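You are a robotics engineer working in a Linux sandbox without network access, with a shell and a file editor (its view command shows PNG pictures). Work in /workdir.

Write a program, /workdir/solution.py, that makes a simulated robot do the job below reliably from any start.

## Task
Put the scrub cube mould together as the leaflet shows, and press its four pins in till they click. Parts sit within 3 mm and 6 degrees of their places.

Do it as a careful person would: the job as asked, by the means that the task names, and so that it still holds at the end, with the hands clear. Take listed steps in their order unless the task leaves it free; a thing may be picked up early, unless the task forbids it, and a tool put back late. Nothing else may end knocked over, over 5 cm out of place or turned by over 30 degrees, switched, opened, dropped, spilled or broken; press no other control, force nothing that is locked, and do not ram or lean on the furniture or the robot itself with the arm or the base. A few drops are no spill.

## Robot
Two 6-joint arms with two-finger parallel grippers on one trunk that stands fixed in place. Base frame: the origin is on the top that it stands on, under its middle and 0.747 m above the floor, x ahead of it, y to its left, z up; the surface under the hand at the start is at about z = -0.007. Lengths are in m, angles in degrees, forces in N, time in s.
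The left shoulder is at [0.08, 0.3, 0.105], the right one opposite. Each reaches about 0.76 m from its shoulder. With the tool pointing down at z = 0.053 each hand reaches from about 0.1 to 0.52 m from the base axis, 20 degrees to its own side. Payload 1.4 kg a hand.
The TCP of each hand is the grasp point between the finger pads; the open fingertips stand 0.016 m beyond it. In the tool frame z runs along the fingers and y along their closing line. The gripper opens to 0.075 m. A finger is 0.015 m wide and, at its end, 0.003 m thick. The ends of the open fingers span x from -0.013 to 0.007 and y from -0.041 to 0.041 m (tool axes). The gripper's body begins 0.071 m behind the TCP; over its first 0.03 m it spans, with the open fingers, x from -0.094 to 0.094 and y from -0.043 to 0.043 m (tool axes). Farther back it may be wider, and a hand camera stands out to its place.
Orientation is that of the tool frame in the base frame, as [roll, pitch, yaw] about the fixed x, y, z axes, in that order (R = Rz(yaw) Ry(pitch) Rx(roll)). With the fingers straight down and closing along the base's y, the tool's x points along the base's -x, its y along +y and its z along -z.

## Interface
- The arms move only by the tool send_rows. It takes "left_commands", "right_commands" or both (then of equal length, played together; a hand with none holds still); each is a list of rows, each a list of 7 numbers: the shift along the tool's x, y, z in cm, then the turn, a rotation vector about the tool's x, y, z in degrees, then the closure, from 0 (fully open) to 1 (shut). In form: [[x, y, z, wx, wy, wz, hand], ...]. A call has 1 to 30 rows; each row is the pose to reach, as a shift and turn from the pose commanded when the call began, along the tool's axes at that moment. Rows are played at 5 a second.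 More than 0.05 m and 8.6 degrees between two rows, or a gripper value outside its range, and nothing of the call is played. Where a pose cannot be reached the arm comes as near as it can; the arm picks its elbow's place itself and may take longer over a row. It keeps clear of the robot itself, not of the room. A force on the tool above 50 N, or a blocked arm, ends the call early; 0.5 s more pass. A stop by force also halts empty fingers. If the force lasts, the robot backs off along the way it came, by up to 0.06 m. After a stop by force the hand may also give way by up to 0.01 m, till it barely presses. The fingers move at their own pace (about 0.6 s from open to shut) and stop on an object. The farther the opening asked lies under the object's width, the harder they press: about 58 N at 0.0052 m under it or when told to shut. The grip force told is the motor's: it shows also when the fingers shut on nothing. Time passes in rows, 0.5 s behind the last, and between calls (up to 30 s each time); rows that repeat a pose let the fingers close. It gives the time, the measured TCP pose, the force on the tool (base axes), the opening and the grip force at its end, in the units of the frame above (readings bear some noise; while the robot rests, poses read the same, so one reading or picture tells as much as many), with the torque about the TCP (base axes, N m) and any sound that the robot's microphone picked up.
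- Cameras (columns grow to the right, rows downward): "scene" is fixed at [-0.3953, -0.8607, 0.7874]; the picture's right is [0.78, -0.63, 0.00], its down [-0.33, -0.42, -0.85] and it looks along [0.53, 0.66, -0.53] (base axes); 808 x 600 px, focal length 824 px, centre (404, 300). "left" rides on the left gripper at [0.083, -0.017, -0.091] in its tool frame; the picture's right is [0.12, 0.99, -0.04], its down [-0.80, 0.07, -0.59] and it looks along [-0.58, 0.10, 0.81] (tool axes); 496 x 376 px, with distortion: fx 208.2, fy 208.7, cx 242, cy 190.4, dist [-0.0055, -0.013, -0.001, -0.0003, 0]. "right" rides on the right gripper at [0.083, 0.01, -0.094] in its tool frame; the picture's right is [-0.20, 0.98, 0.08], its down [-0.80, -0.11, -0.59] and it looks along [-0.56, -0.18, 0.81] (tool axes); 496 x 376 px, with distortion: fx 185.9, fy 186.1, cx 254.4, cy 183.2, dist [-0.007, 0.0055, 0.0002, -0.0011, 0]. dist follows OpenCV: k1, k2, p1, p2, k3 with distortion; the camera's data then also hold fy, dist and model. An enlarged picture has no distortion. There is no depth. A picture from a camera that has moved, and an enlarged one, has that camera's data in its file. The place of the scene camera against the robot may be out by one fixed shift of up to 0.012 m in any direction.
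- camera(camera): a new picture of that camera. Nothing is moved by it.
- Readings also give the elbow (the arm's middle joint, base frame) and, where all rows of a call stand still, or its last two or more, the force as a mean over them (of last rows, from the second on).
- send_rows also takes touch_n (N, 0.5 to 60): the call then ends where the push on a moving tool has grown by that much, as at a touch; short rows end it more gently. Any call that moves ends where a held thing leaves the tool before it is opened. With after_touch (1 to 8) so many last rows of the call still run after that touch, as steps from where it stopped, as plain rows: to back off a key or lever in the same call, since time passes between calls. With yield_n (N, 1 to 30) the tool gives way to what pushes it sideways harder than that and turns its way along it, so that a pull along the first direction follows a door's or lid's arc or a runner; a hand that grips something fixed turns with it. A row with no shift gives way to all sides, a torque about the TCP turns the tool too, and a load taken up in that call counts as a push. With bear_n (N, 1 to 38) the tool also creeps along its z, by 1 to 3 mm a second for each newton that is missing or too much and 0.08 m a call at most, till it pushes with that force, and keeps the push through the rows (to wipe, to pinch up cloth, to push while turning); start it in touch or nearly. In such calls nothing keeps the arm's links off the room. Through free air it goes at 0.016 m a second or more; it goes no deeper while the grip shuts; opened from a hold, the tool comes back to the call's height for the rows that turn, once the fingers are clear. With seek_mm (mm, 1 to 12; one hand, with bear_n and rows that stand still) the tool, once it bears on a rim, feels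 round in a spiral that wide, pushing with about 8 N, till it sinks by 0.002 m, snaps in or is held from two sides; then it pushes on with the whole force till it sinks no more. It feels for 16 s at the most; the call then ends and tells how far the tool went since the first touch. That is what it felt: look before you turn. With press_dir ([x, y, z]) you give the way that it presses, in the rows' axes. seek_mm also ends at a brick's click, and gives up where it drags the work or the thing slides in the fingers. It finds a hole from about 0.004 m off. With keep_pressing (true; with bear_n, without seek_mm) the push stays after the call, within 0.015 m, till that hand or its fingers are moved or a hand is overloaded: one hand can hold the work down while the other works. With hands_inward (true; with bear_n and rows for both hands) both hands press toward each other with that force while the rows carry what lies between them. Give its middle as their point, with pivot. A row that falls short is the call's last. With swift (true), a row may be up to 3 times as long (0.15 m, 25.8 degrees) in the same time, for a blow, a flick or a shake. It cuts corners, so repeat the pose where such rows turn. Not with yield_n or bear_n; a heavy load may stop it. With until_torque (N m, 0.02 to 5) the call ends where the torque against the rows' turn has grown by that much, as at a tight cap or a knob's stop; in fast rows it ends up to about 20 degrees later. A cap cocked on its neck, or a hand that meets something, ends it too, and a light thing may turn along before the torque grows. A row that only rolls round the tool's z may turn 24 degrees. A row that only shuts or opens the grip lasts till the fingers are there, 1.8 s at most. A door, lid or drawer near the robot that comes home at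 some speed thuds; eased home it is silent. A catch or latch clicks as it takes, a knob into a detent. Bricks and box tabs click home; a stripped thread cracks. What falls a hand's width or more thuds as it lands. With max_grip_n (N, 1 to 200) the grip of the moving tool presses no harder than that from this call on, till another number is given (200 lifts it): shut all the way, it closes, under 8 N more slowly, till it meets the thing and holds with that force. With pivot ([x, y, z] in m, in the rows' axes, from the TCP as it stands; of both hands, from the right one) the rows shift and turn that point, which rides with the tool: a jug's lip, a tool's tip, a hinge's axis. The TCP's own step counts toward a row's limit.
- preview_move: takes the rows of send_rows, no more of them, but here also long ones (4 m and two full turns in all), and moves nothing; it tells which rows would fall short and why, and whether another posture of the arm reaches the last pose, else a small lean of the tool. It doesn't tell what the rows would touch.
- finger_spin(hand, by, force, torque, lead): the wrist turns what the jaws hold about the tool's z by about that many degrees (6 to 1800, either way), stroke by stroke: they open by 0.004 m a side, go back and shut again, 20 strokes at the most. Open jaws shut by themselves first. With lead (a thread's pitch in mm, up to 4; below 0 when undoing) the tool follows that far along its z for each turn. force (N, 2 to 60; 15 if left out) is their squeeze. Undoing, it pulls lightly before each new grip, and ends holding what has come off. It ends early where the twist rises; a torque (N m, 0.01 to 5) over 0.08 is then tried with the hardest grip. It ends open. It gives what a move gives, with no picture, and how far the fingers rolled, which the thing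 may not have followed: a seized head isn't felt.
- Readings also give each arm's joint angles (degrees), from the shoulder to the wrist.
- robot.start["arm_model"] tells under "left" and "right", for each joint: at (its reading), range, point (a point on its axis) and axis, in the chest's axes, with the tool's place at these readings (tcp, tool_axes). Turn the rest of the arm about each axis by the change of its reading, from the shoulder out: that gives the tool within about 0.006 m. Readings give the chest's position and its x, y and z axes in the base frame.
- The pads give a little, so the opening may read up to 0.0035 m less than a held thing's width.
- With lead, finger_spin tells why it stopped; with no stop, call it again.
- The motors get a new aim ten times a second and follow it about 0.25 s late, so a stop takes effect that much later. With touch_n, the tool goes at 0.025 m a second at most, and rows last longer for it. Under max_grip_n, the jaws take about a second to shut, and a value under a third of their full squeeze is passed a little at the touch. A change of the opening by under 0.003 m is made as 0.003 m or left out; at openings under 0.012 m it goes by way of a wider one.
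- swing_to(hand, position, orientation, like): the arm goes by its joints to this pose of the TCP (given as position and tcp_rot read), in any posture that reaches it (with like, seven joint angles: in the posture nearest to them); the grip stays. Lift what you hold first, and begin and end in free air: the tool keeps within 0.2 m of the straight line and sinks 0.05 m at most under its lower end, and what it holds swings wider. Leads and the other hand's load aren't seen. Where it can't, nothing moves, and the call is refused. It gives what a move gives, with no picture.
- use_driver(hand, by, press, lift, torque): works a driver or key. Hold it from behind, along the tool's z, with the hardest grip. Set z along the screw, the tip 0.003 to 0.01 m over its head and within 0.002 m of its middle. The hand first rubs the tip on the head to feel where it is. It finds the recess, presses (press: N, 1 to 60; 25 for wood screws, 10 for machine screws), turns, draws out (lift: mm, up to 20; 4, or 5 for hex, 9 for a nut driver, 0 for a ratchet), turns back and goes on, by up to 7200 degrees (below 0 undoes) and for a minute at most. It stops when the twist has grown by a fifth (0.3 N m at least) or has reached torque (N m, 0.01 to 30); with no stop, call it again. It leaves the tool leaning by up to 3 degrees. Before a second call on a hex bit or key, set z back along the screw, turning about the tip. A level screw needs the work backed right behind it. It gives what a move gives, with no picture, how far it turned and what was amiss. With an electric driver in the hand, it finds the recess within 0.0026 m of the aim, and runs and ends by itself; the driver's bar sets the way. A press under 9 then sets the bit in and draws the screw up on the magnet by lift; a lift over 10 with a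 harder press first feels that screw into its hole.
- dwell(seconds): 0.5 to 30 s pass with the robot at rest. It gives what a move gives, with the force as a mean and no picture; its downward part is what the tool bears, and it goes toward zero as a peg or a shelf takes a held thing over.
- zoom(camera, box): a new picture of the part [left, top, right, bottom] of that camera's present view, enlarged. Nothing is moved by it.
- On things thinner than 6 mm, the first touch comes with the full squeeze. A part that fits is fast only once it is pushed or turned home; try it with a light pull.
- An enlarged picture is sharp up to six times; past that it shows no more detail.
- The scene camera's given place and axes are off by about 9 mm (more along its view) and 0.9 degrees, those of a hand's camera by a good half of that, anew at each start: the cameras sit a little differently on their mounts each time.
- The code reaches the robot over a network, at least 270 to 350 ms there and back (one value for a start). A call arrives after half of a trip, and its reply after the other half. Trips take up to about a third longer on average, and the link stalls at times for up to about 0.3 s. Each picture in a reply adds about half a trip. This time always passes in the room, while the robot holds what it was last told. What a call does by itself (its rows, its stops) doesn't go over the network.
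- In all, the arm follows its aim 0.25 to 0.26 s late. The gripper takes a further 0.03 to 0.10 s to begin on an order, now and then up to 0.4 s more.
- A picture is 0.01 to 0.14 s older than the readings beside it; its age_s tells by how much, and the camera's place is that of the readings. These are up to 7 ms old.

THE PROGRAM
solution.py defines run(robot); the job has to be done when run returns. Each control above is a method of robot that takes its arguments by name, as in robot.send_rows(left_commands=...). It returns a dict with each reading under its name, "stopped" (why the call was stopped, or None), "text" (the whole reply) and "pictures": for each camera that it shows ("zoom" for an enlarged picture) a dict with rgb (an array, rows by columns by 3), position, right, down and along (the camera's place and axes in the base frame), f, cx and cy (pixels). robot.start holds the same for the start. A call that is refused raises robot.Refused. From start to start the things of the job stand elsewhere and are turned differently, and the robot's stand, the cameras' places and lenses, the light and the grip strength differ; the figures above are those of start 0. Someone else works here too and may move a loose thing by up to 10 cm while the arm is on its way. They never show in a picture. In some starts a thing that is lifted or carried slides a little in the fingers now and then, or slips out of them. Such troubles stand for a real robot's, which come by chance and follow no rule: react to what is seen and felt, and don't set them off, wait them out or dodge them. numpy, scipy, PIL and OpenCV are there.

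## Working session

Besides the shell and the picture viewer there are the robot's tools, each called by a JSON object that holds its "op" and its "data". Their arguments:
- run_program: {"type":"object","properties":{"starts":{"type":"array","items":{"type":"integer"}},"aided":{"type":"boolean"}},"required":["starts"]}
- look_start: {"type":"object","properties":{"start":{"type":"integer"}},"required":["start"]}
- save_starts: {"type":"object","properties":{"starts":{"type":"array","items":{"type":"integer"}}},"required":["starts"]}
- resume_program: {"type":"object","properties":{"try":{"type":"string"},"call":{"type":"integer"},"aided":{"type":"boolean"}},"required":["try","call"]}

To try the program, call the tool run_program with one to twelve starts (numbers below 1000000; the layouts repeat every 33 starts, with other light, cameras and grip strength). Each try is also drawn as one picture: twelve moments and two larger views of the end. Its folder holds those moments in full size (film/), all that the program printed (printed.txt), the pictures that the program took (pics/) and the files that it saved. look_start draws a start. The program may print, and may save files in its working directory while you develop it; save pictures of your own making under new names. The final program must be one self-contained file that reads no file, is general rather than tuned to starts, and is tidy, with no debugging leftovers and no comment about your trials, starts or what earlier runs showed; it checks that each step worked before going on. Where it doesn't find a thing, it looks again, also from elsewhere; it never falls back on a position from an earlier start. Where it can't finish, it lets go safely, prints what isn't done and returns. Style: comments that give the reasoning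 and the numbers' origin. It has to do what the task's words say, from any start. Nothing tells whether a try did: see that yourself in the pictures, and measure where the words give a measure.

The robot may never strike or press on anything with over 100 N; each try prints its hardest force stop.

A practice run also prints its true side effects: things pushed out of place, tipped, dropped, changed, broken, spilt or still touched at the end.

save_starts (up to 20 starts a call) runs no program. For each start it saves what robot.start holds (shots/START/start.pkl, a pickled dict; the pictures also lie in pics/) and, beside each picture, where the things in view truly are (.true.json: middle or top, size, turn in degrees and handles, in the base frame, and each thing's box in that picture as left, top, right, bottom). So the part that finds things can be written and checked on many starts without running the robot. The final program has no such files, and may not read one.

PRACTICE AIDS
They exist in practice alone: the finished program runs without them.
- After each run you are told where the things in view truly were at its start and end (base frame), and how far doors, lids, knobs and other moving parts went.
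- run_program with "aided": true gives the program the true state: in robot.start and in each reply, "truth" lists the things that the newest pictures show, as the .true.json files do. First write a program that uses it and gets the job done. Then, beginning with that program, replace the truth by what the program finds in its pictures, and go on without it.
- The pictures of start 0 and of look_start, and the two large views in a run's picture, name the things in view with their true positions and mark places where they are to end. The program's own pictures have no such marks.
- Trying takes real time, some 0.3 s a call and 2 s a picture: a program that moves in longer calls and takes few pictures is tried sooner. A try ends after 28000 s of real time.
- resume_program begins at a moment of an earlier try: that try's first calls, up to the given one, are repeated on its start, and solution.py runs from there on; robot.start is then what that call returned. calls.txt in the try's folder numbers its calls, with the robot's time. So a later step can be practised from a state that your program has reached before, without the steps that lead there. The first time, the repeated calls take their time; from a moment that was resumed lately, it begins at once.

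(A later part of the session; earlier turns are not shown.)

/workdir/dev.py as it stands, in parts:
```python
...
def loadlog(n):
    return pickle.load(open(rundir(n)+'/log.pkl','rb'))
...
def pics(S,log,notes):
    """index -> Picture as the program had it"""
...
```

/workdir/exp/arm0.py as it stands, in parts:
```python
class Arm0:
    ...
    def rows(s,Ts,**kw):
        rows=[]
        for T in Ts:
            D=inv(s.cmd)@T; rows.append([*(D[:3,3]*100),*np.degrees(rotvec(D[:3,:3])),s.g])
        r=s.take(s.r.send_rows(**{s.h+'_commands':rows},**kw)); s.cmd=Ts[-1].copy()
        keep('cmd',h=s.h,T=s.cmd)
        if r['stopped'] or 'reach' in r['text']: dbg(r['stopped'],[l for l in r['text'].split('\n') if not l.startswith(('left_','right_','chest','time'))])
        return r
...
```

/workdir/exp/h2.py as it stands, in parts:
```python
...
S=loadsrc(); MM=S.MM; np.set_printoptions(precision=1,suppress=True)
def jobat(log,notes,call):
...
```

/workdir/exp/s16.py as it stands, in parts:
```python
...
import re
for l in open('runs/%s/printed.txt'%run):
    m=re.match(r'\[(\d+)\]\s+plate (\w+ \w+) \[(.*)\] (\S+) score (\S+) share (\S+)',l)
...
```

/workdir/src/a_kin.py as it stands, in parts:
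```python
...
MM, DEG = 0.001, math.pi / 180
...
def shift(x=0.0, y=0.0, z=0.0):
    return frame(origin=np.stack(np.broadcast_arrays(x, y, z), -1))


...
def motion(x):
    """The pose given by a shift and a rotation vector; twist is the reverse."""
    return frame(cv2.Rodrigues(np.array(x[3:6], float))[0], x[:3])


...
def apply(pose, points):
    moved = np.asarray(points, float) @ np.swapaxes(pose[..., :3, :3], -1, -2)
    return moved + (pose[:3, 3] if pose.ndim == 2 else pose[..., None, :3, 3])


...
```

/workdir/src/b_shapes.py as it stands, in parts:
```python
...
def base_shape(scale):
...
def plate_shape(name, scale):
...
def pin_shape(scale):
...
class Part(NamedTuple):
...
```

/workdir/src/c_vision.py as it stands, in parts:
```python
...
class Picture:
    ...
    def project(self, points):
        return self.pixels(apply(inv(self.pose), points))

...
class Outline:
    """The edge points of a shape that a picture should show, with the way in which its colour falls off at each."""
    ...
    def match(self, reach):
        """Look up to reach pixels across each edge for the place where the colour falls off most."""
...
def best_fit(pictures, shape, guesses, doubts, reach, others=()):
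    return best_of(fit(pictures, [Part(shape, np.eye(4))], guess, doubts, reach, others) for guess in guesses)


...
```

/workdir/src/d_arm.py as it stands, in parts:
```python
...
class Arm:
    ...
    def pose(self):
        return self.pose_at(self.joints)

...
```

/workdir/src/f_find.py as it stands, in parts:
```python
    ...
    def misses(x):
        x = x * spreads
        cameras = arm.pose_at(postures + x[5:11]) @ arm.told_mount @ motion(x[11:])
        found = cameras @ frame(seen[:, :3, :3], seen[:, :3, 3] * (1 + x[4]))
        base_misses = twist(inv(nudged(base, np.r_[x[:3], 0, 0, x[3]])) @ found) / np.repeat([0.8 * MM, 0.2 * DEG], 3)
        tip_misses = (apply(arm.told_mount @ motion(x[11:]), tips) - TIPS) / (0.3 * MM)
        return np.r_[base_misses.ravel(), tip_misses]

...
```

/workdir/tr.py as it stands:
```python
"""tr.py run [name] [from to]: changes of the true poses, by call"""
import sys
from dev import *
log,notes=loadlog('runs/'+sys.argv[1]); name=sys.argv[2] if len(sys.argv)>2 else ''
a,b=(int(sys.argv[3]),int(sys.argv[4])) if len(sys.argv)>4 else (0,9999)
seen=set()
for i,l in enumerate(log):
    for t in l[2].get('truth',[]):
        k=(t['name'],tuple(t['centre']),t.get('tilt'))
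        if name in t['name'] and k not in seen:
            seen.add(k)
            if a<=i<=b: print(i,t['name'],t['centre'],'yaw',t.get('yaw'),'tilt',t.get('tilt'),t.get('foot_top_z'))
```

```bash
cd /workdir && grep -c count_in src/j_job.py; python3 show.py -k 1.3 -c 3 026_start27 179 181 186 200 202 208; python3 tr.py 026_start27 "end wall" 0 208; cat src/f_find.py
```

```text
3
0 end wall [0.296, -0.243, 0.024] yaw 86.0 tilt 0 [0.005, 0.043]
0 end wall [0.346, -0.246, 0.024] yaw 86.0 tilt 0 [0.005, 0.043]
154 end wall [0.297, -0.242, 0.024] yaw 86.0 tilt 1 [0.005, 0.043]
155 end wall [0.295, -0.242, 0.071] yaw 86.0 tilt 0 [0.052, 0.09]
157 end wall [0.285, 0.119, 0.086] yaw -5.0 tilt 0 [0.067, 0.105]
160 end wall [0.283, 0.116, 0.075] yaw -5.0 tilt 1 [0.055, 0.096]
162 end wall [0.283, 0.117, 0.077] yaw -5.0 tilt 1 [0.057, 0.097]
164 end wall [0.285, 0.118, 0.038] yaw -5.0 tilt 0 [0.019, 0.057]
184 end wall [0.347, -0.246, 0.024] yaw 86.0 tilt 1 [0.005, 0.043]
185 end wall [0.345, -0.246, 0.071] yaw 86.0 tilt 0 [0.052, 0.09]
186 end wall [0.344, -0.246, 0.071] yaw 86.0 tilt 0 [0.052, 0.09]
187 end wall [0.298, -0.243, 0.075] yaw 86.0 tilt 0 [0.056, 0.094]
189 end wall [0.295, -0.243, 0.039] yaw 86.0 tilt 0 [0.02, 0.057]
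190 end wall [0.296, -0.243, 0.039] yaw 86.0 tilt 0 [0.02, 0.057]
192 end wall [0.298, -0.242, 0.034] yaw 86.0 tilt 8 [0.005, 0.064]
207 end wall [0.295, -0.243, 0.072] yaw 86.0 tilt 0 [0.053, 0.091]


# ---------------------------------------------------------------- finding things

def base_guesses(picture, shape, height):
    """Poses at which the picture shows something like the base: a white square with four dark grooves."""
    pitch = 4 * MM
    white = picture.strength("white", 1.0)
    white = np.clip(white / np.percentile(white, 97), 0.5, 1)

    def respond(flat):
        flat, scores = np.nan_to_num(flat, nan=0.75), []
        for size in (0.9, 1.0, 1.1):
            x, y = np.abs(np.meshgrid(*[np.arange(-35, 36) * pitch / shape.unit / size] * 2))
            beyond = np.maximum(x - BASE_HALF[0], y - BASE_HALF[1])
            grooves = (x < GROOVE_HALF_LENGTH) & np.any([np.abs(y - middle) < 5 for middle, _ in GROOVES], 0)
            top, border = (beyond < 0) & ~grooves, (beyond > 0) & (beyond < 14)
            pattern = 2 * top / top.sum() - border / border.sum() - grooves / grooves.sum()
            scores.append(cv2.filter2D(flat, -1, pattern.astype(np.float32), borderType=cv2.BORDER_REPLICATE))
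        return np.max(scores, 0)

    return [pose for _, pose in sweep(picture, white, height, pitch, np.arange(-180, 0, 4) * DEG, respond, 0.1, 3)]


def find_base(picture, shape, height):
    """The pose of the bare base, wherever the picture shows it, or None."""
    for guess in base_guesses(picture, shape, height):
        pose, share = fit([picture], [(shape, np.eye(4))], guess, (10, 10, 30, 4, 4, 4), 14)
        pose, share = fit([picture], [(shape, np.eye(4))], pose, (10, 10, 30, 4, 4, 4), 7)
        if share > 0.82:
            return pose
    return None


def find_fingertips(arm, pictures):
    """Where the point between the open fingertips lies in the hand's camera."""
    # The fingers stay dark while what lies behind them changes from picture to picture.
    picture = copy.copy(pictures[0])
    picture.rgb, picture.maps = np.max([other.rgb for other in pictures], 0), {}
    picture.pose, picture.hidden = arm.told_mount, 0 * picture.hidden
    guesses = shift(*grid(*[(-0.01, 0, 0.01)] * 3))
    pose, share = best_fit([picture], fingertips_shape(arm.width), guesses, (6, 6, 6, 0.01, 0.01, 0.01), 10)
    dbg("tips", pose[:3, 3] / MM, share)
    return apply(inv(arm.told_mount) @ pose, TIPS) if share > 0.75 else None


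def calibrate(arm, sightings, tips, base):
    """Fit the arm's joint and camera errors, the base's pose and the kit's scale to sightings of the base.

    A sighting is a read posture and the pose that a base of scale 1 has in the camera; base is a first guess.
    Gives the base, the scale and the worst miss in standard deviations.
    """
    postures, seen = (np.array(values) for values in zip(*sightings))
    postures = postures + [arm.sag(posture) for posture in postures]
    # How far each may be out: the base's x, y, z and yaw, the scale, the joints' zeros, the camera's seat.
    spreads = np.r_[0.05, 0.05, 0.01, 10 * DEG, 0.05, [0.8 * DEG] * 3, [2.5 * DEG] * 3, [5 * MM] * 3, [0.35 * DEG] * 3]

    def misses(x):
        x = x * spreads
        cameras = arm.pose_at(postures + x[5:11]) @ arm.told_mount @ motion(x[11:])
        found = cameras @ frame(seen[:, :3, :3], seen[:, :3, 3] * (1 + x[4]))
        base_misses = twist(inv(nudged(base, np.r_[x[:3], 0, 0, x[3]])) @ found) / np.repeat([0.8 * MM, 0.2 * DEG], 3)
        tip_misses = (apply(arm.told_mount @ motion(x[11:]), tips) - TIPS) / (0.3 * MM)
        return np.r_[base_misses.ravel(), tip_misses]

    x = least_squares(lambda x: np.r_[misses(x), x], np.zeros(len(spreads)), loss="soft_l1", f_scale=2.0).x
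    worst, x = np.abs(misses(x)).max(), x * spreads
    arm.joint_errors, arm.mount_error = x[5:11], motion(x[11:])
    return nudged(base, np.r_[x[:3], 0, 0, x[3]]), 1 + x[4], worst


def find_bars(picture, shape, height, width):
    """Where the picture shows a bar of the plate's colour and length, at this height and of this width at most."""
    pitch = 1.25 * MM
    aside, length = round((width / 2 + 4 * MM) / pitch), round(2 * shape.half_length / pitch)

    def respond(flat):
        # What faces up catches the most light: it has more of the colour than both its sides, by much more than the
        # tenth that the table's grain makes. What is hidden counts a little for it.
        ridge = (flat - np.maximum(np.roll(flat, aside, 0), np.roll(flat, -aside, 0))) / (flat + 15)
        return cv2.blur(np.nan_to_num(np.clip((ridge - 0.1) / 0.25, -0.3, 1), nan=0.2), (length, max(3, aside // 2)))

    return sweep(picture, picture.strength(shape.colour), height, pitch, np.arange(0, 180, 2) * DEG, respond, 0.5, 5)


def has_colour(picture, shape, pose):
    """Whether a plate at this pose shows its colour. Against the brightness, plates have 0.23 or more of it, wood 0.14 at most."""
    uv = picture.project(apply(pose, grid(np.linspace(-1, 1, 40) * shape.half_length, [0], [shape.height - 2 * MM]).T))
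    coloured = sample(picture.strength(shape.colour), uv) > 0.16 * (sample(picture.rgb, uv).max(-1) + 10)
    return coloured[picture.shows(uv)].sum() > 0.4 * picture.shows(uv).sum()


def find_plates(picture, shape, floor, others, least=0.5):
    """The plates of this kind that stand on a floor at this height, as (how well they were seen, part)."""
    found = []
    for score, top in find_bars(picture, shape, floor + shape.height, shape.thickness):
        guess = top @ shift(z=-shape.height)
        if norm(top[:3, 3] - picture.pose[:3, 3]) < SIGHT and not any(same_place(guess, part.pose) for _, part in found):
            pose, share = fit_standing(picture, shape, guess, [part for part in others if not same_place(guess, part.pose)])
            dbg("  plate", shape.name, pose[:3, 3] / MM, round(yaw_of(pose) / DEG, 1), "score %.2f share %.2f" % (score, share))
            if share > least and has_colour(picture, shape, pose):
                found.append((score + share, Part(shape, pose)))
    return found


def beyond_ends(part, margin):
    """The two points that lie this far beyond the ends of a plate's top edge."""
    return apply(part.pose, grid(np.array([-1, 1]) * (part.shape.half_length + margin), [0], [part.shape.height]).T)


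STANDING_DOUBTS = (8, 4, 1.5, 0.2, 0.2, 2)


def fit_standing(picture, shape, guess, others):
    """Fit an upright plate. Its long edges match wherever it is slid along itself, so several places are tried."""

    def evidence(result):
        # The more of what is seen a place explains, the better; where both ends are hidden, the guess decides.
        pose, share = result
        return (share - 0.3) * len(Outline(picture, shape, pose, others).uv) - norm(gap(guess, pose)[:3]) / (5 * MM)

    guesses = guess @ shift(x=np.arange(-24, 25, 8) * MM)
    return max((best_fit([picture], shape, [near], STANDING_DOUBTS, 6, others) for near in guesses), key=evidence)


def same_place(pose, other):
    """Whether two plates at these poses would stand in each other."""
    return np.all(np.abs(apply(inv(pose), other[:3, 3])[:2]) < (0.11, 0.009))


FALLEN_DOUBTS = (10, 10, 10, 12, 8, 8)


def centred(shape):
    """A plate in the frame of its middle, about which a fit turns it best."""
    return Part(shape, shift(z=-shape.height / 2))


def is_new(picture, shape, middle, others):
    """Whether a plate with its middle at this pose is mostly in the picture, and is none of the others."""
    known = [apply(part.pose, (0, 0, shape.height / 2)) for part in others if part.shape is shape]
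    # In full view, about half of a shape's edge points show.
    shown = len(Outline(picture, shape, middle @ centred(shape).pose, others).uv) / len(shape.points)
    return shown > 0.2 and all(norm(apply(inv(middle), point) * (0.25, 1, 1)) > 0.015 for point in known)


def fallen_guesses(picture, shape, height, others):
    """Likely poses, the best first, for the middle of a plate that lies in any way at about this height."""
    along, roll = grid(np.arange(-40, 41, 16) * MM, np.arange(0, 360, 45) * DEG)
    fits = []
    for _, bar in find_bars(picture, shape, height, 1.1 * shape.height):
        for step in np.outer((-0.025, 0, 0.025), unit(bar[:3, 3] - picture.pose[:3, 3])):
            guesses = frame(origin=step) @ bar @ shift(x=along) @ turn(X, roll)
            fits += [fit([picture], [centred(shape)], guess, FALLEN_DOUBTS, 10, others) for guess in guesses]
    return [pose for pose, share in sorted(fits, key=lambda result: -result[1]) if share > 0.5 and is_new(picture, shape, pose, others)]


def find_fallen(pictures, shape, height, others):
    """The pose of such a plate, or None. One picture can't tell a tilt toward the camera from one away; two can."""
    members, best = [centred(shape)], (None, 0.6)
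    for pose in itertools.chain(*(fallen_guesses(picture, shape, height, others)[:20] for picture in pictures)):
        pose, _ = fit(pictures, members, pose, FALLEN_DOUBTS, 8, others)
        alone = [fit([picture], members, pose, FALLEN_DOUBTS, 3, others)[0] for picture in pictures]
        point, miss, shifted = crossing(pictures, [picture.project(seen[:3, 3]) for picture, seen in zip(pictures, alone)])
        pose, share = fit(shifted, members, frame(pose[:3, :3], point), FALLEN_DOUBTS, 3, others)
        if miss < 4 * MM and all(is_new(picture, shape, pose, others) for picture in pictures):
            best = best_of([best, (pose @ members[0].pose, share)])
    dbg("  fallen", shape.name, "%.2f" % best[1], *(() if best[0] is None else (best[0][:3, 3] / MM, best[0][Z, :3])))
    return best[0]


def red_mask(picture):
    red = cv2.GaussianBlur(picture.rgb[..., 0], (0, 0), 1.0)
    return np.uint8((picture.strength("red", 1.0) > 15 + 0.4 * red) & (picture.hidden == 0))


def red_spots(picture):
    """The middles, in pixels, of the red patches that are large enough to be heads of pins."""
    _, _, stats, middles = cv2.connectedComponentsWithStats(red_mask(picture))
    return middles[1:][stats[1:, cv2.CC_STAT_AREA] > (0.007 / 0.35 * picture.f) ** 2]


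def crossing(pictures, spots):
    """The point nearest to the sight lines through these pixels, by how much they miss it, and the pictures shifted
    so that they don't: two camera places disagree by a millimetre or two, which is many pixels when enlarged."""
    across = [np.eye(3) - np.outer(picture.ray(spot), picture.ray(spot)) for picture, spot in zip(pictures, spots)]
    point = np.linalg.solve(sum(across) + 1e-9 * np.eye(3), sum(a @ picture.pose[:3, 3] for a, picture in zip(across, pictures)))
    steps = [a @ (point - picture.pose[:3, 3]) for a, picture in zip(across, pictures)]
    pictures = [copy.copy(picture) for picture in pictures]
    for picture, step in zip(pictures, steps):
        picture.pose = frame(origin=step) @ picture.pose
    return point, norm(steps).max(), pictures


PIN_DOUBTS = (3, 3, 3, 25, 25, 0.01)


def find_pins(pictures, shape, near, table, others):
    """The poses of the pin nearest to this point and of those that touch it, in two pictures from different sides."""
    crossings = [crossing(pictures, spots) for spots in itertools.product(*map(red_spots, pictures))]
    crossings = [(norm(point[:2] - near[:2]) + 3 * miss, point, shifted) for point, miss, shifted in crossings
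                 if miss < 6 * MM and 0 < point[Z] - table < 0.08]
    if not crossings:
        return []
    _, point, pictures = min(crossings, key=lambda choice: choice[0])
    # Heads that touch make one red patch, so lying pins are also tried all round its middle.
    bearing, out, yaw, tilt = np.c_[[0, 0, 0, 0], grid([0], [0], range(0, 360, 60), [45]), grid([0], [0], range(0, 180, 30), [90]),
                                    grid(range(0, 360, 45), [0.013], range(0, 180, 30), [90])]
    guesses = frame(origin=point) @ turn(Z, bearing * DEG) @ shift(x=out) @ turn(Z, yaw * DEG) @ turn(Y, tilt * DEG)
    fits = [best_fit(pictures, shape, [guess], PIN_DOUBTS, 5, others) for guess in guesses]
    masks, pins = [red_mask(picture) for picture in pictures], []
    for pose, share in sorted(fits, key=lambda result: -result[1]):
        core = apply(pose, grid((-4, 4), (-4, 4), range(-12, 13, 4)).T * shape.unit)
        red = np.mean([sample(mask, picture.project(core)) for mask, picture in zip(masks, pictures)])
        if share > 0.2 and red > (0.8 if pins else 0.5) and all(norm(pose[:3, 3] - pin[:3, 3]) > 0.9 * shape.thickness for pin in pins):
            pose, share = settle_pin(pictures, shape, pose, table, others)
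            if share > 0.5:
                pins.append(pose)
    return pins


def settle_pin(pictures, shape, pose, table, others):
    """Refine a rough fit of a pin's head, and find out at which end the shaft is."""
    alone = [best_fit([picture], shape, [pose], PIN_DOUBTS, 4, others)[0] for picture in pictures]
    point, miss, pictures = crossing(pictures, [picture.project(seen[:3, 3]) for picture, seen in zip(pictures, alone)])
    pose, _ = best_fit(pictures, shape, [frame(pose[:3, :3], point)], PIN_DOUBTS, 3, others)
    ends = [best_fit(pictures, shape, [end], PIN_DOUBTS, 2, others) for end in (pose, pose @ turn(Y, math.pi))]
    evidence = [share + 0.3 * sum(shaft_contrast(picture, shape, end) for picture in pictures) for end, share in ends]
    if abs(pose[Z, Z]) > 0.75:
        # A steep pin stands on its tip if its head is high enough for that.
        evidence = [end[Z, Z] * (pose[Z, 3] - table - 0.026) for end, _ in ends]
    pose, share = ends[np.argmax(evidence)]
    pose[Z, 3] = max(pose[Z, 3], table + 0.4 * shape.thickness)
    dbg("  pin", pose[:3, 3] / MM, pose[:3, Z], np.array([e[1] for e in ends]), np.array(evidence), "miss %.1f" % (miss / MM))
    return unspun(pose), share


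def unspun(pose):
    """A pin's pose, turned about the pin's axis till its y is level."""
    x, y, z = pose[:3, Z]
    return frame(origin=pose[:3, 3]) @ turn(Z, math.atan2(y, x)) @ turn(Y, math.atan2(math.hypot(x, y), z))


def shaft_contrast(picture, shape, pose):
    """How clearly a grey rod stands out from both its sides where this pin's shaft should be."""
    line = apply(pose, np.outer(np.linspace(-21, -32, 8), (0, 0, shape.unit)))
    aside = unit(np.cross(pose[:3, Z], line[0] - picture.pose[:3, 3])) * shape.unit
    steps = np.add.outer((0, SHAFT_RADIUS + 1.5, -SHAFT_RADIUS - 1.5), np.arange(-2, 3))
    uv = picture.project(line + steps[..., None, None] * aside)
    middle, *sides = sample(cv2.GaussianBlur(picture.rgb, (0, 0), 1.2), uv)
    grey = np.ptp(middle, axis=-1) < 0.35 * middle.max(-1)
    # Blue is the colour in which the shaft outshines both the wood and its own shadow on the tray.
    contrast = np.min([middle[..., 2] - side[..., 2] for side in sides], 0) / (middle[..., 2] + 10)
    return np.mean(np.maximum(contrast, 0) * grey * picture.shows(uv).all(0), -1).max()
```

View /workdir/v/show.png

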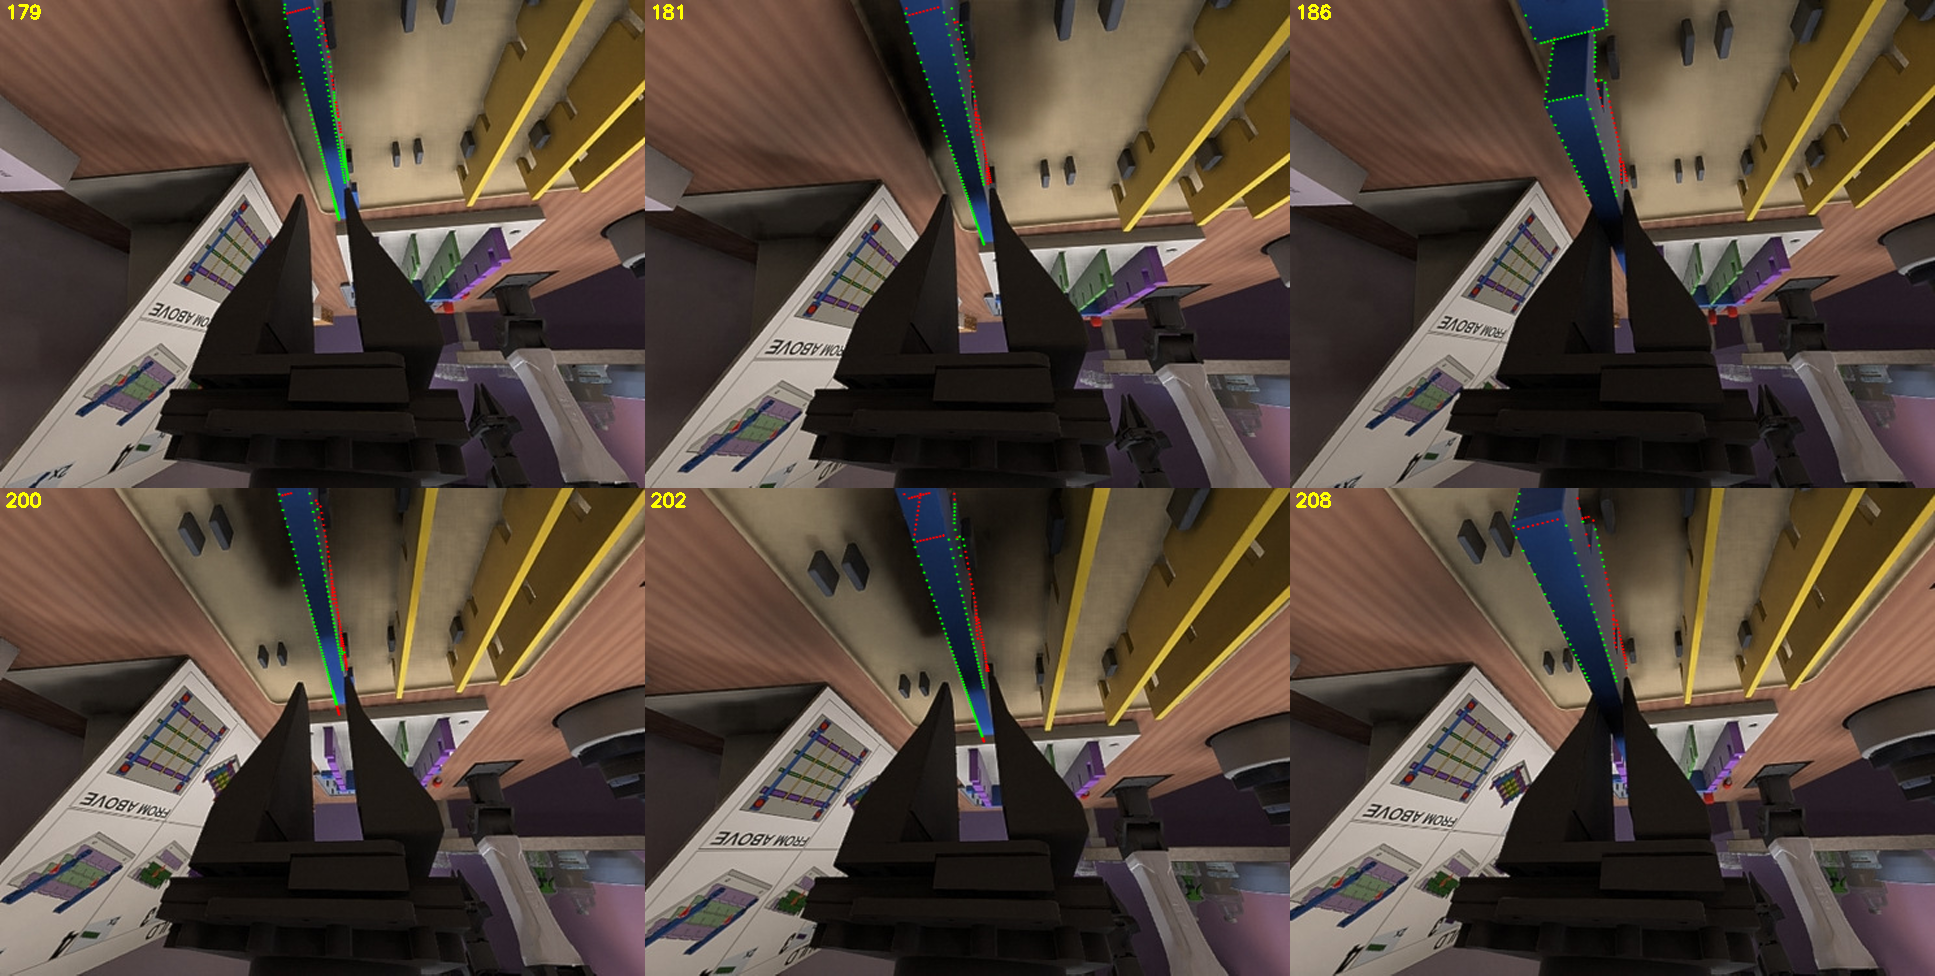

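```bash
cd /workdir && rm -f _e.py; cat src/c_vision.py; cat exp/s5.py | head -40; cat exp/h2.py | head -40
```

```text
# ---------------------------------------------------------------- pictures

def colour_strength(rgb, colour):
    """Grows with the light on a face of this colour, and is nil on other colours."""
    r, g, b = rgb[..., 0], rgb[..., 1], rgb[..., 2]
    if colour == "any":
        strength = 20 * np.sqrt(rgb + 10)
    elif colour == "white":
        strength = (r + g + b) / 3 - 0.7 * (rgb.max(-1) - rgb.min(-1))
    elif colour == "black":
        strength = 255 - rgb.max(-1)
    elif colour == "grey":
        strength = 150 * np.minimum((b + 10) / (r + 10), 1.1)  # tells grey from wood in light and shade alike
    elif colour == "purple":
        strength = np.minimum(b - g, 4 * (r - g))
    elif colour == "green":
        strength = g - np.maximum(r, b)
    elif colour == "blue":
        strength = np.minimum(b - r, 4 * np.minimum(g - r, b - g))
    elif colour == "yellow":
        strength = np.minimum(g, 3 * r - 2 * g) - b
    else:
        strength = r - g - np.abs(g - b)
    return np.maximum(strength, 0)


class Picture:
    def __init__(self, data, gains=(1, 1, 1)):
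        self.rgb = data["rgb"].astype(np.float32) * np.float32(gains)
        self.size = np.array(self.rgb.shape[1::-1])
        self.f, self.centre = data["f"], np.array([data["cx"], data["cy"]]) - 0.5
        axes = np.c_[data["right"], data["down"], data["along"]]
        self.pose = frame(Rotation.from_matrix(axes).as_matrix(), data["position"])
        self.hidden = np.zeros(self.rgb.shape[:2], np.uint8)
        self.maps = {}
        self.index = dbg_index()

    def strength(self, colour, blur=0.6):
        if (colour, blur) not in self.maps:
            self.maps[colour, blur] = colour_strength(cv2.GaussianBlur(self.rgb, (0, 0), blur), colour)
        return self.maps[colour, blur]

    def pixels(self, in_camera):
        return in_camera[..., :2] / np.maximum(in_camera[..., 2:], 0.005) * self.f + self.centre

    def project(self, points):
        return self.pixels(apply(inv(self.pose), points))

    def ray(self, uv):
        return unit(self.pose[:3, :3] @ np.r_[(np.asarray(uv) - self.centre) / self.f, 1.0])

    def hide(self, in_camera, margin):
        """Mark what a convex piece of the gripper covers; the fingertips are about 0.13 m from the camera."""
        hull = cv2.convexHull(np.int32(self.pixels(in_camera).round()))
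        cv2.fillConvexPoly(self.hidden, hull, 1)
        cv2.polylines(self.hidden, [hull], True, 1, round(2 * margin / 0.13 * self.f) + 1)

    def shows(self, uv, margin=3):
        inside = np.all((uv > margin) & (uv < self.size - 1 - margin), -1)
        at = np.clip(uv, 0, self.size - 1).round().astype(int)
        return inside & (self.hidden[at[..., 1], at[..., 0]] == 0)


def sample(image, uv):
    flat = np.float32(uv).reshape(-1, uv.shape[-2], 2)
    values = cv2.remap(image, flat, None, cv2.INTER_LINEAR, borderMode=cv2.BORDER_REPLICATE)
    return values.reshape(uv.shape[:-1] + image.shape[2:])


def blocked(eyes, points, boxes):
    """Which sight lines to the points, from one eye or from one each, pass through one of the boxes."""
    rays, eyes = points - eyes, np.reshape(eyes, (-1, 1, 3))
    rays = np.where(np.abs(rays) < 1e-9, 1e-9, rays)[:, None]
    a, b = (boxes[:, 0] + 0.2 * MM - eyes) / rays, (boxes[:, 1] - 0.2 * MM - eyes) / rays
    enter, leave = np.minimum(a, b).max(2), np.maximum(a, b).min(2)
    return np.any((enter < leave) & (enter < 1) & (leave > 0), 1)


class Outline:
    """The edge points of a shape that a picture should show, with the way in which its colour falls off at each."""

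    def __init__(self, picture, shape, pose, others=()):
        self.picture, self.colour = picture, shape.colour
        eye = apply(inv(pose), picture.pose[:3, 3])
        sight = eye - shape.points
        front1, front2 = (shape.n1 * sight).sum(1) > 0, (shape.n2 * sight).sum(1) > 0
        # Light comes from above: of two visible faces the one that looks more upward is the brighter.
        brighter = (shape.n1 - shape.n2) @ pose[Z, :3]
        convex = (shape.into1 * shape.n2).sum(1) < 0
        crease = (shape.n1 * shape.n2).sum(1) < 0.75 if shape.name == "pin" else np.abs(brighter) > 0.5
        use = np.where(front1 & front2, crease & (shape.colour != "grey"), (front1 | front2) & convex)
        points = apply(pose, shape.points)
        index = np.flatnonzero(use & picture.shows(picture.project(points)))
        index = index[~blocked(eye, shape.points[index], shape.boxes)]
        for other, other_pose in others:
            # Other parts are taken a little thick, as an edge right beside one can't be told from that part's own.
            boxes = other.boxes + np.array([[-MM], [MM]]) * (other.name != "base")
            index = index[~blocked(apply(inv(other_pose), picture.pose[:3, 3]), apply(inv(other_pose), points[index]), boxes)]
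        self.points, points = shape.points[index], points[index]
        self.uv = picture.project(points)
        into = np.where(np.where(front1 & front2, brighter > 0, front1)[:, None], shape.into1, shape.into2)
        along, into = (picture.project(points + MM * way[index] @ pose[:3, :3].T) - self.uv for way in (shape.along, into))
        normals = unit(along[:, ::-1] * (1, -1))
        self.normals = normals * np.where((normals * into).sum(1) > 0, -1, 1)[:, None]

    def match(self, reach):
        """Look up to reach pixels across each edge for the place where the colour falls off most."""
        self.found = np.zeros(len(self.uv), bool)
        self.target = np.zeros(len(self.uv))
        if len(self.uv) < 5:
            return self
        step = 0.5 if reach <= 6 else 1.0
        offsets = np.arange(-reach - 2 * step, reach + 2.1 * step, step)
        # A pin is glossy and its shaft grey, so once its red has been found, any change of colour marks its edges.
        glossy = self.colour == "red" and reach <= 6
        image = self.picture.strength("any", 0.9) if glossy else self.picture.strength(self.colour, 0.6 if reach <= 6 else 1.2)
        profile = sample(image, self.uv[:, None] + offsets[:, None] * self.normals[:, None])
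        fall = (profile[:, :-2] - profile[:, 2:]) / (2 * step)
        fall = norm(fall) - 1 if glossy else fall
        middle, offsets = fall[:, 1:-1], offsets[2:-2]
        peaks = np.where((middle >= fall[:, :-2]) & (middle >= fall[:, 2:]), middle, 0)
        best = (peaks * np.exp(-0.7 * (offsets / reach) ** 2)).argmax(1)
        rows = np.arange(len(best))
        a, b, c = fall[rows, best], peaks[rows, best], fall[rows, best + 2]
        shift = offsets[best] + step * np.clip(0.5 * (c - a) / np.maximum(2 * b - a - c, 1e-6), -0.5, 0.5)
        self.found = b > max(2.5, 0.12 * np.percentile(b, 85))
        self.target = (self.uv * self.normals).sum(1) + shift
        return self

    def misses(self, pose):
        """Pixels by which the matched edges are missed with the shape at this pose."""
        return ((self.picture.project(apply(pose, self.points)) * self.normals).sum(1) - self.target)[self.found]


# Pixels. Neighbouring points of an edge err alike, so each counts for less than its own scatter of 0.3 would say.
EDGE_NOISE = 1.2


def fit(pictures, members, guess, doubts, reach, others=()):
    """Lay the edges of a rigid group of shapes on those in the pictures.

    members and others are lists of (shape, pose), the members' poses in the group's frame; others only hide things.
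    doubts tells how far the guess may be out along and about its own axes (mm, degrees), reach how far from the
    guess edges are looked for (mm). Gives the group's pose and the share of its edges that were found there.
    """
    # A seventh unknown is the part of a pixel by which blur and shading make every outline too wide or too narrow.
    prior = np.diag(np.r_[doubts * np.repeat([MM, DEG], 3), 0.5] ** -2.0)
    pixels = reach * MM * max(picture.f / norm(picture.pose[:3, 3] - guess[:3, 3]) for picture in pictures)
    reaches = [*np.geomspace(max(pixels, 3), 2.5, 2 + round(2 * math.log(max(pixels, 3) / 2.5))), 2.5]
    x = np.zeros(7)
    for pixels in reaches:
        placed = [(shape, guess @ motion(x) @ offset) for shape, offset in members]
        outlines = [(Outline(picture, *placed[i], [*placed[:i], *placed[i + 1:], *others]).match(pixels), members[i][1])
                    for picture in pictures for i in range(len(members))]

        def misses(x):
            pose = guess @ motion(x)
            return np.concatenate([outline.misses(pose @ offset) for outline, offset in outlines]) + x[6]

        for _ in range(3):
            missed = misses(x)
            slopes = np.stack([(misses(x + step) - missed) / 1e-6 for step in 1e-6 * np.eye(7)])
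            weighted = slopes / (1 + (2.5 * missed / pixels) ** 2) ** 2 / EDGE_NOISE ** 2
            x -= np.linalg.solve(weighted @ slopes.T + prior, weighted @ missed + prior @ x)
    keep("fit", x=x, guess=guess, doubts=doubts, reach=reach, members=[(s.name, p) for s, p in members], others=[(s.name, p) for s, p in others], uv=[(o.picture.index, np.float32(o.uv), o.found) for o, _ in outlines])
    return guess @ motion(x), np.sum(1 / (1 + (misses(x) / 1.4) ** 4)) / max(20, sum(len(outline.uv) for outline, _ in outlines))


def best_of(fits):
    return max(fits, key=lambda result: result[1])


def best_fit(pictures, shape, guesses, doubts, reach, others=()):
    return best_of(fit(pictures, [Part(shape, np.eye(4))], guess, doubts, reach, others) for guess in guesses)


def fit_near(pictures, members, guess, doubts, reach, others=()):
    """A fit that, while poor, is begun again from places all round, for as long as that makes it better."""
    best = fit(pictures, members, guess, doubts, reach, others)
    while best[1] < 0.8:
        guesses = guess @ frame(origin=reach * MM * np.r_[np.eye(3), -np.eye(3)])
        guess, share = best_of(fit(pictures, members, near, doubts, reach, others) for near in guesses)
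        if share < best[1] + 0.02:
            break
        best = guess, share
    return best


SIGHT = 0.43  # farther off than this, a divider is under two pixels thick
TABLE = ((-0.1, -0.6), (0.46, 0.8))  # the part of the table that the arms reach, short of the leaflet


def on_table(points):
    return np.all((points[..., :2] > TABLE[0]) & (points[..., :2] < TABLE[1]), -1)


def sweep(picture, image, height, pitch, yaws, respond, least, count):
    """Search a level plane of the table for a pattern, at these yaws.

    respond gets the image laid on the plane, pitch apart and NaN where unseen, and scores each place. Gives the best
    places that score more than least and lie well apart, as (score, pose).
    """
    seen = np.where(picture.hidden > 0, np.nan, image).astype(np.float32)
    table = grid(np.arange(TABLE[0][X], TABLE[1][X], 0.02), np.arange(TABLE[0][Y], TABLE[1][Y], 0.02), [height]).T
    table = table[picture.shows(picture.project(table))]
    peaks = []
    for yaw in yaws if len(table) else ():
        corners = apply(turn(Z, -yaw), table)
        plane = turn(Z, yaw) @ frame(origin=corners.min(0) - (0.02, 0.02, 0))
        to_camera = (inv(picture.pose) @ plane)[:3, [X, Y, 3]] * (pitch, pitch, 1)
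        to_pixels = np.array([[picture.f, 0, picture.centre[0]], [0, picture.f, picture.centre[1]], [0, 0, 1]]) @ to_camera
        size = ((np.ptp(corners[:, :2], axis=0) + 0.04) / pitch).astype(int)
        scores = respond(cv2.warpPerspective(seen, to_pixels, size, flags=cv2.INTER_LINEAR | cv2.WARP_INVERSE_MAP,
                                             borderValue=math.nan))
        rows, columns = np.nonzero((scores == cv2.dilate(scores, np.ones((9, 25)))) & (scores > least))
        places = apply(plane, np.c_[columns, rows, 0 * rows] * pitch)
        peaks += zip(scores[rows, columns][on_table(places)], places[on_table(places)], itertools.repeat(yaw))
    best = []
    for score, place, yaw in sorted(peaks, key=lambda peak: -peak[0]):
        if len(best) < count and all(np.any(np.abs(apply(inv(pose), place)[:2]) > (0.11, 0.008)) for _, pose in best):
            best.append((score, shift(*place) @ turn(Z, yaw)))
    return best
import sys,time; sys.path.insert(0,'exp')
from h2 import *
np.set_printoptions(precision=0,linewidth=200); S.dbg=lambda *a:None; DEG=S.DEG
def why(job,a,tool,opening,without=None):
    j=a.joints_for(S.raised(tool,.0025)); c,r=S.arm_spheres(a,j[None],opening); c=c[0]; out=[]
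    for bi,(pose,lo,hi) in enumerate(job.boxes(a,without)):
        loc=S.apply(S.inv(pose),c); be=np.maximum(lo-loc,loc-hi); d=S.norm(np.maximum(be,0))+np.minimum(be.max(1),0)-r; d[:5]=1; k=d.argmin()
        out.append((d[k],lo,hi,S.apply(S.inv(tool),c[k])))
    d,lo,hi,p=min(out,key=lambda o:o[0])
    return 'j %s slack %.0f %.0f room %.1f (%.1f) %s %s tool %s'%(j/DEG,a.slack(j)/DEG,a.slack(a.joints_for(S.raised(tool,.05)))/DEG,d/MM,S.clearances(a,j[None],opening,[]).min()/MM,np.array(lo)/MM,np.array(hi)/MM,p/MM)
if __name__=='__main__':
  for arg in sys.argv[1:]:
    run,call=arg.split(':'); log,notes=loadlog('runs/'+run); job=jobat(log,notes,int(call)); sh=job.shapes['pin']; g=S.setting_grips(sh)
    lean=np.arctan2(g.poses[:,0,2],-g.poses[:,2,2])/DEG; print('scale',job.unit/MM, job.base[:3,3]/MM)
    job.built=[p for p in job.built if p.shape.name!='pin']
    for seat in job.seats('pin'):
        for a in job.arms:
            a.failures=[]; e,P=S.easiest(a,sh,[job.base@seat],g.poses,g.opening,job.boxes(a)); e2=np.where(abs(lean)>52,e,-np.inf); k=e2.argmax()
            print((job.base@seat)[:2,3]/MM,a.hand[0],' '.join('%.0f:%.0f'%(l,v) for l,v in zip(lean,np.maximum(*e.reshape(2,-1))) if v>-99 and abs(l)>44))
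            if e2[k]>-99: print('      ',why(job,a,P[k]@g.poses[k],g.opening))
"""which sphere is nearest to which box at a call"""
import sys; sys.path.insert(0,'.')
from dev import *
S=loadsrc(); MM=S.MM; np.set_printoptions(precision=1,suppress=True)
def jobat(log,notes,call):
    st=[n for j,m,n in notes if m=='state' and j<=call][-1]
    job=S.Job(Replay(log)); job.__dict__.update(st['job']); sc=job.unit/MM
    job.shapes={'pin':S.pin_shape(sc),**{n:S.plate_shape(n,sc) for n in S.PLATES}}; sh=dict(job.shapes,base=S.base_shape(sc))
    job.trays={s:S.Part(S.tray_shape(sc,s),p) for s,p in ({1:job.tray[0][1]} if getattr(job,'tray',0) else job.trays).items()}; job.tray_homes=job.tray_homes or {s:p.pose[:3,3] for s,p in job.trays.items()}
    for k in('built','loose','taken'): setattr(job,k,[S.Part(sh[n],p) for n,p in getattr(job,k)])
    j=call
    while 'left_position' not in log[j][2]: j-=1
    for a,d in zip(job.arms,st['arms']):
        a.__dict__.update(d); a.held=a.held and sh[a.held]; a.read(log[j][2])
    return job
if __name__=='__main__':
  for arg in sys.argv[1:]:
    run,call,h=arg.split(':'); log,notes=loadlog('runs/'+run); job=jobat(log,notes,int(call)); a=job.arms[h=='r']
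    c,r=S.arm_spheres(a,a.joints[None],a.width); c=c[0]; out=[]
    for bi,(pose,lo,hi) in enumerate(job.boxes(a)):
        loc=S.apply(S.inv(pose),c); be=np.maximum(lo-loc,loc-hi); d=S.norm(np.maximum(be,0))+np.minimum(be.max(1),0)-r; d[:5]=1; k=d.argmin()
        out.append((d[k],lo,hi,S.apply(S.inv(a.pose),c[k])))
    print(arg,'force',a.force,'table',job.table/MM,'joints',a.joints/S.DEG)
    for d,lo,hi,p in sorted(out,key=lambda o:o[0])[:4]: print('  %.1f'%(d/MM),np.array(lo)/MM,np.array(hi)/MM,'tool',p/MM)
```

```bash
cd /workdir && cat > exp/s15.py <<'E'
"""along error of the standing-plate refits, against the held fit afterwards"""
import sys,time,pickle; sys.path.insert(0,'exp')
from s5 import *
np.set_printoptions(precision=1); S.keep=lambda *a,**k:None
for run in sys.argv[1:]:
    log,notes=loadlog(run); P=pics(S,log,notes); job=jobat(log,notes,len(log)-1); sh=dict(job.shapes,base=job.built[0].shape); sc=job.unit/MM
    lines=[l for l in open(run+'/printed.txt') if l.startswith('[')]
    ev=[(int(l[1:l.index(']')]),l.split()[1],l) for l in lines]; rows=[]
    for k,(i,w,l) in enumerate(ev):
        if w!='MOVE' or 'pin' in l: continue
        nxt=[e for e in ev[k+1:]]; end=next((n for n,e in enumerate(nxt) if e[1] in('MOVE','SETBACK')),len(nxt)); nxt=nxt[:end]
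        re=[e[0] for e in nxt if e[1]=='refit']; gr=[e[0] for e in nxt if e[1]=='gripped']; he=[e[0] for e in nxt if e[1]=='held']
        if len(re)<2 or not gr or len(he)<2: continue
        f=[n for j,m,n in notes if m=='fit' and j==he[1] and tuple(n['doubts'])==(2,0.3,2,0.2,1,0.3)]
        if not f: continue
        f=f[0]; hold=S.motion(f['x'])@f['members'][0][1]; a=jobat(log,notes,gr[0]).arms['right' in l]; true=a.pose@hold
        f=[n for j,m,n in notes if m=='fit' and j==re[0]][0]; prior=f['guess']; shape=sh[f['members'][0][0]]
        if prior[2,2]<.99: continue
        others=[S.Part(sh[n],p) for n,p in f['others'] if n in sh]
        rows.append((run[5:],re[0],shape.name,sc,prior,true,[(o.shape.name,o.pose) for o in others],[P[r] for r in re[:2]]))
    for r in rows:
        for p in r[-1]: p.rgb=np.float16(p.rgb); p.maps={}; p.__class__=type('o',(),{}) 
    pickle.dump([r[:-1]+([p.__dict__ for p in r[-1]],) for r in rows],open('/tmp/refit_%s.pkl'%run[5:],'wb')); print(run,len(rows))
E
cat par.sh; ls -d runs/02[2-6]*; ./par.sh exp/s15.py runs/02[2-6]* 2>&1 | tail -30
```

```text
#!/bin/bash
# par.sh script args... : two at a time
s=$1; shift; export OMP_NUM_THREADS=1; printf '%s\n' "$@" | xargs -P2 -n1 python3 $s 2>&1
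runs/022_start5
runs/023_start11
runs/023_start12
runs/023_start15
runs/023_start16
runs/023_start17
runs/023_start19
runs/023_start21
runs/023_start7
runs/023_start8
runs/023_start9
runs/024_start1
runs/024_start20
runs/024_start27
runs/024_start29
runs/024_start31
runs/024_start6
runs/025_start11
runs/025_start15
runs/025_start16
runs/025_start21
runs/026_start1
runs/026_start2
runs/026_start27
runs/026_start29
runs/026_start5
runs/026_start6
  File "/workdir/dev.py", line 11, in loadlog
    return pickle.load(open(rundir(n)+'/log.pkl','rb'))
                       ~~~~^^^^^^^^^^^^^^^^^^^^^^^^^^^
FileNotFoundError: [Errno 2] No such file or directory: 'runs/022_start5/log.pkl'
runs/023_start11 0
runs/023_start12 1
runs/023_start15 1
runs/023_start16 3
runs/023_start17 1
runs/023_start19 5
runs/023_start21 5
runs/023_start7 3
runs/023_start8 6
runs/023_start9 6
runs/024_start1 6
runs/024_start20 9
runs/024_start27 9
runs/024_start29 9
runs/024_start31 9
runs/025_start11 2
runs/024_start6 9
runs/025_start15 5
runs/025_start16 10
runs/025_start21 6
runs/026_start1 9
runs/026_start2 9
runs/026_start27 10
runs/026_start29 9
runs/026_start5 9
runs/026_start6 9
```

```bash
cd /workdir && cat > exp/s16.py <<'E'
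import sys,time,pickle,glob; sys.path.insert(0,'exp')
from s5 import *
np.set_printoptions(precision=1); S.keep=lambda *a,**k:None
from numpy.linalg import inv
def variants(picture, shape, guess, others):
    res=[S.best_fit([picture], shape, [near], S.STANDING_DOUBTS, 6, others) for near in guess @ S.shift(x=np.arange(-24, 25, 8) * MM)]
    out=[]
    for pose,share in res:
        o=S.Outline(picture,shape,pose,others).match(2.5); hit=np.zeros(len(o.uv)); hit[o.found]=1/(1+(o.misses(pose)/1.4)**4)
        sens=np.abs(((picture.project(S.apply(pose@S.shift(x=MM),o.points))-o.uv)*o.normals).sum(1))
        out.append((pose,share,len(o.uv),hit,sens))
    return out
rows=[]
for f in sys.argv[1:]:
    for run,i,name,sc,prior,true,others,ps in pickle.load(open(f,'rb')):
        sh={'pin':S.pin_shape(sc),**{n:S.plate_shape(n,sc) for n in S.PLATES},'base':S.base_shape(sc)}; others=[S.Part(sh[n],p) for n,p in others]; P=[]
        for d in ps:
            p=S.Picture.__new__(S.Picture); p.__dict__.update(d); p.rgb=np.float32(p.rgb); P.append(p)
        shape=sh[name]; r=[]
        for p in P:
            g=prior.copy(); g[:3,3]=S.apply(true,(S.apply(inv(true),prior[:3,3])[0],0,0))
            pose,_=S.best_fit([p],shape,[g],S.STANDING_DOUBTS,6,others)
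            r.append((g,pose,variants(p,shape,pose,others)))
        rows.append((run,i,name,prior,true,r))
    pickle.dump(rows,open(f.replace('refit_','var_'),'wb'))
E
time ./par.sh exp/s16.py /tmp/refit_*.pkl; cat > exp/s17.py <<'E'
import sys,pickle,glob; sys.path.insert(0,'exp')
from s5 import *
from numpy.linalg import inv
np.set_printoptions(precision=1)
rows=sum((pickle.load(open(f,'rb')) for f in sorted(glob.glob('/tmp/var_*.pkl'))),[])
al=lambda a,b:S.apply(inv(a),b[:3,3])[0]/MM
E={'now':lambda g,v:(v[1]-.3)*v[2]-abs(al(g,v[0]))/5}
for th in (.3,.6):
  for lam in (.3,.5):
    for c in (2,5):
        E['cross%.1f %.1f %d'%(th,lam,c)]=lambda g,v,th=th,lam=lam,c=c:((v[3]-lam)*(v[4]>th)).sum()-abs(al(g,v[0]))/c
for c in (.5,1,2):
    E['prior %.1f'%c]=lambda g,v,c=c:(v[1]-.3)*v[2]-abs(al(g,v[0]))/c
    E['l.5 prior %.1f'%c]=lambda g,v,c=c:(v[1]-.5)*v[2]-abs(al(g,v[0]))/c
    for w in (2,4): E['mix %d %.1f'%(w,c)]=lambda g,v,c=c,w=w:((v[3]-.4)*(1+w*(v[4]>.3))).sum()-abs(al(g,v[0]))/c
pr=np.array([al(r[4],r[3]) for r in rows]); print(len(rows),'prior',np.percentile(abs(pr),[50,90,100]))
e=np.array([[al(r[4],x[1]) for x in r[5]] for r in rows]); print('first fit',np.percentile(abs(e),[50,90,100]),(abs(e)>4).sum(0))
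for k,f in E.items():
    e=np.array([[al(r[4],max(x[2],key=lambda v:f(x[1] if k=='now' else x[0],v))[0]) for x in r[5]] for r in rows])
    print(k,np.percentile(abs(e),[50,90,100]),(abs(e)>4).sum(0),(abs(e)>8).sum(0))
    if k=='now': print([(r[0],r[1],r[2][:5],x) for r,x in zip(rows,e) if abs(x).max()>4])
E
python3 exp/s17.py
```

```text
160 prior [ 0.9  2.7 20.2]
first fit [ 0.6  1.8 20.5] [8 3]
now [ 0.6  2.  27.3] [15  5] [10  2]
[('024_start27', 212, 'end w', array([-15.8,  -1.3])), ('024_start27', 245, 'cross', array([7.5, 0.7])), ('024_start31', 382, 'cross', array([-9.8,  0.9])), ('025_start11', 243, 'side ', array([5.8, 7.1])), ('025_start15', 141, 'long ', array([-27.3, -25.4])), ('025_start16', 180, 'long ', array([23.7,  2.6])), ('025_start16', 389, 'cross', array([10.1,  0.2])), ('025_start16', 648, 'cross', array([-24.8,  -0.5])), ('025_start21', 337, 'end w', array([4.1, 2.8])), ('026_start1', 223, 'cross', array([-16.8,  -2. ])), ('026_start1', 251, 'cross', array([-27. ,  -1.8])), ('026_start27', 150, 'end w', array([-1.9, -4.7])), ('026_start27', 179, 'end w', array([-15.1, -14.8])), ('026_start27', 200, 'end w', array([-10.2,  -2.2])), ('026_start6', 213, 'end w', array([-4. , -2.3])), ('026_start6', 292, 'cross', array([-5.2, -5. ]))]
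cross0.3 0.3 2 [ 0.6  1.7 21.9] [9 4] [3 1]
cross0.3 0.3 5 [ 0.6  1.8 20.5] [10  6] [4 2]
cross0.3 0.5 2 [ 0.6  1.8 21.9] [9 5] [3 1]
cross0.3 0.5 5 [ 0.6  1.8 25.4] [11  6] [6 3]
cross0.6 0.3 2 [ 0.6  1.7 21.9] [8 3] [3 1]
cross0.6 0.3 5 [ 0.6  1.8 20.5] [9 8] [5 1]
cross0.6 0.5 2 [ 0.6  1.7 21.9] [8 3] [4 1]
cross0.6 0.5 5 [ 0.6  1.8 23.7] [9 8] [5 3]
prior 0.5 [ 0.6  1.7 20.5] [8 3] [3 1]
l.5 prior 0.5 [ 0.6  1.7 20.5] [8 3] [3 1]
mix 2 0.5 [ 0.6  1.7 20.5] [8 4] [3 1]
mix 4 0.5 [ 0.6  1.8 20.5] [9 6] [3 1]
prior 1.0 [ 0.6  1.7 15.2] [9 3] [4 0]
l.5 prior 1.0 [ 0.6  1.7 12.4] [7 3] [2 0]
mix 2 1.0 [ 0.6  1.7 25.4] [8 5] [3 1]
mix 4 1.0 [ 0.6  1.8 25.4] [9 6] [4 3]
prior 2.0 [ 0.6  1.8 15.1] [10  3] [3 0]
l.5 prior 2.0 [ 0.6  1.8 27.3] [10  5] [4 1]
mix 2 2.0 [ 0.6  1.8 27.3] [11  5] [6 2]
mix 4 2.0 [ 0.6  1.8 25.4] [11  5] [6 2]
real	0m55.371s
user	1m36.494s
sys	0m1.943s
```

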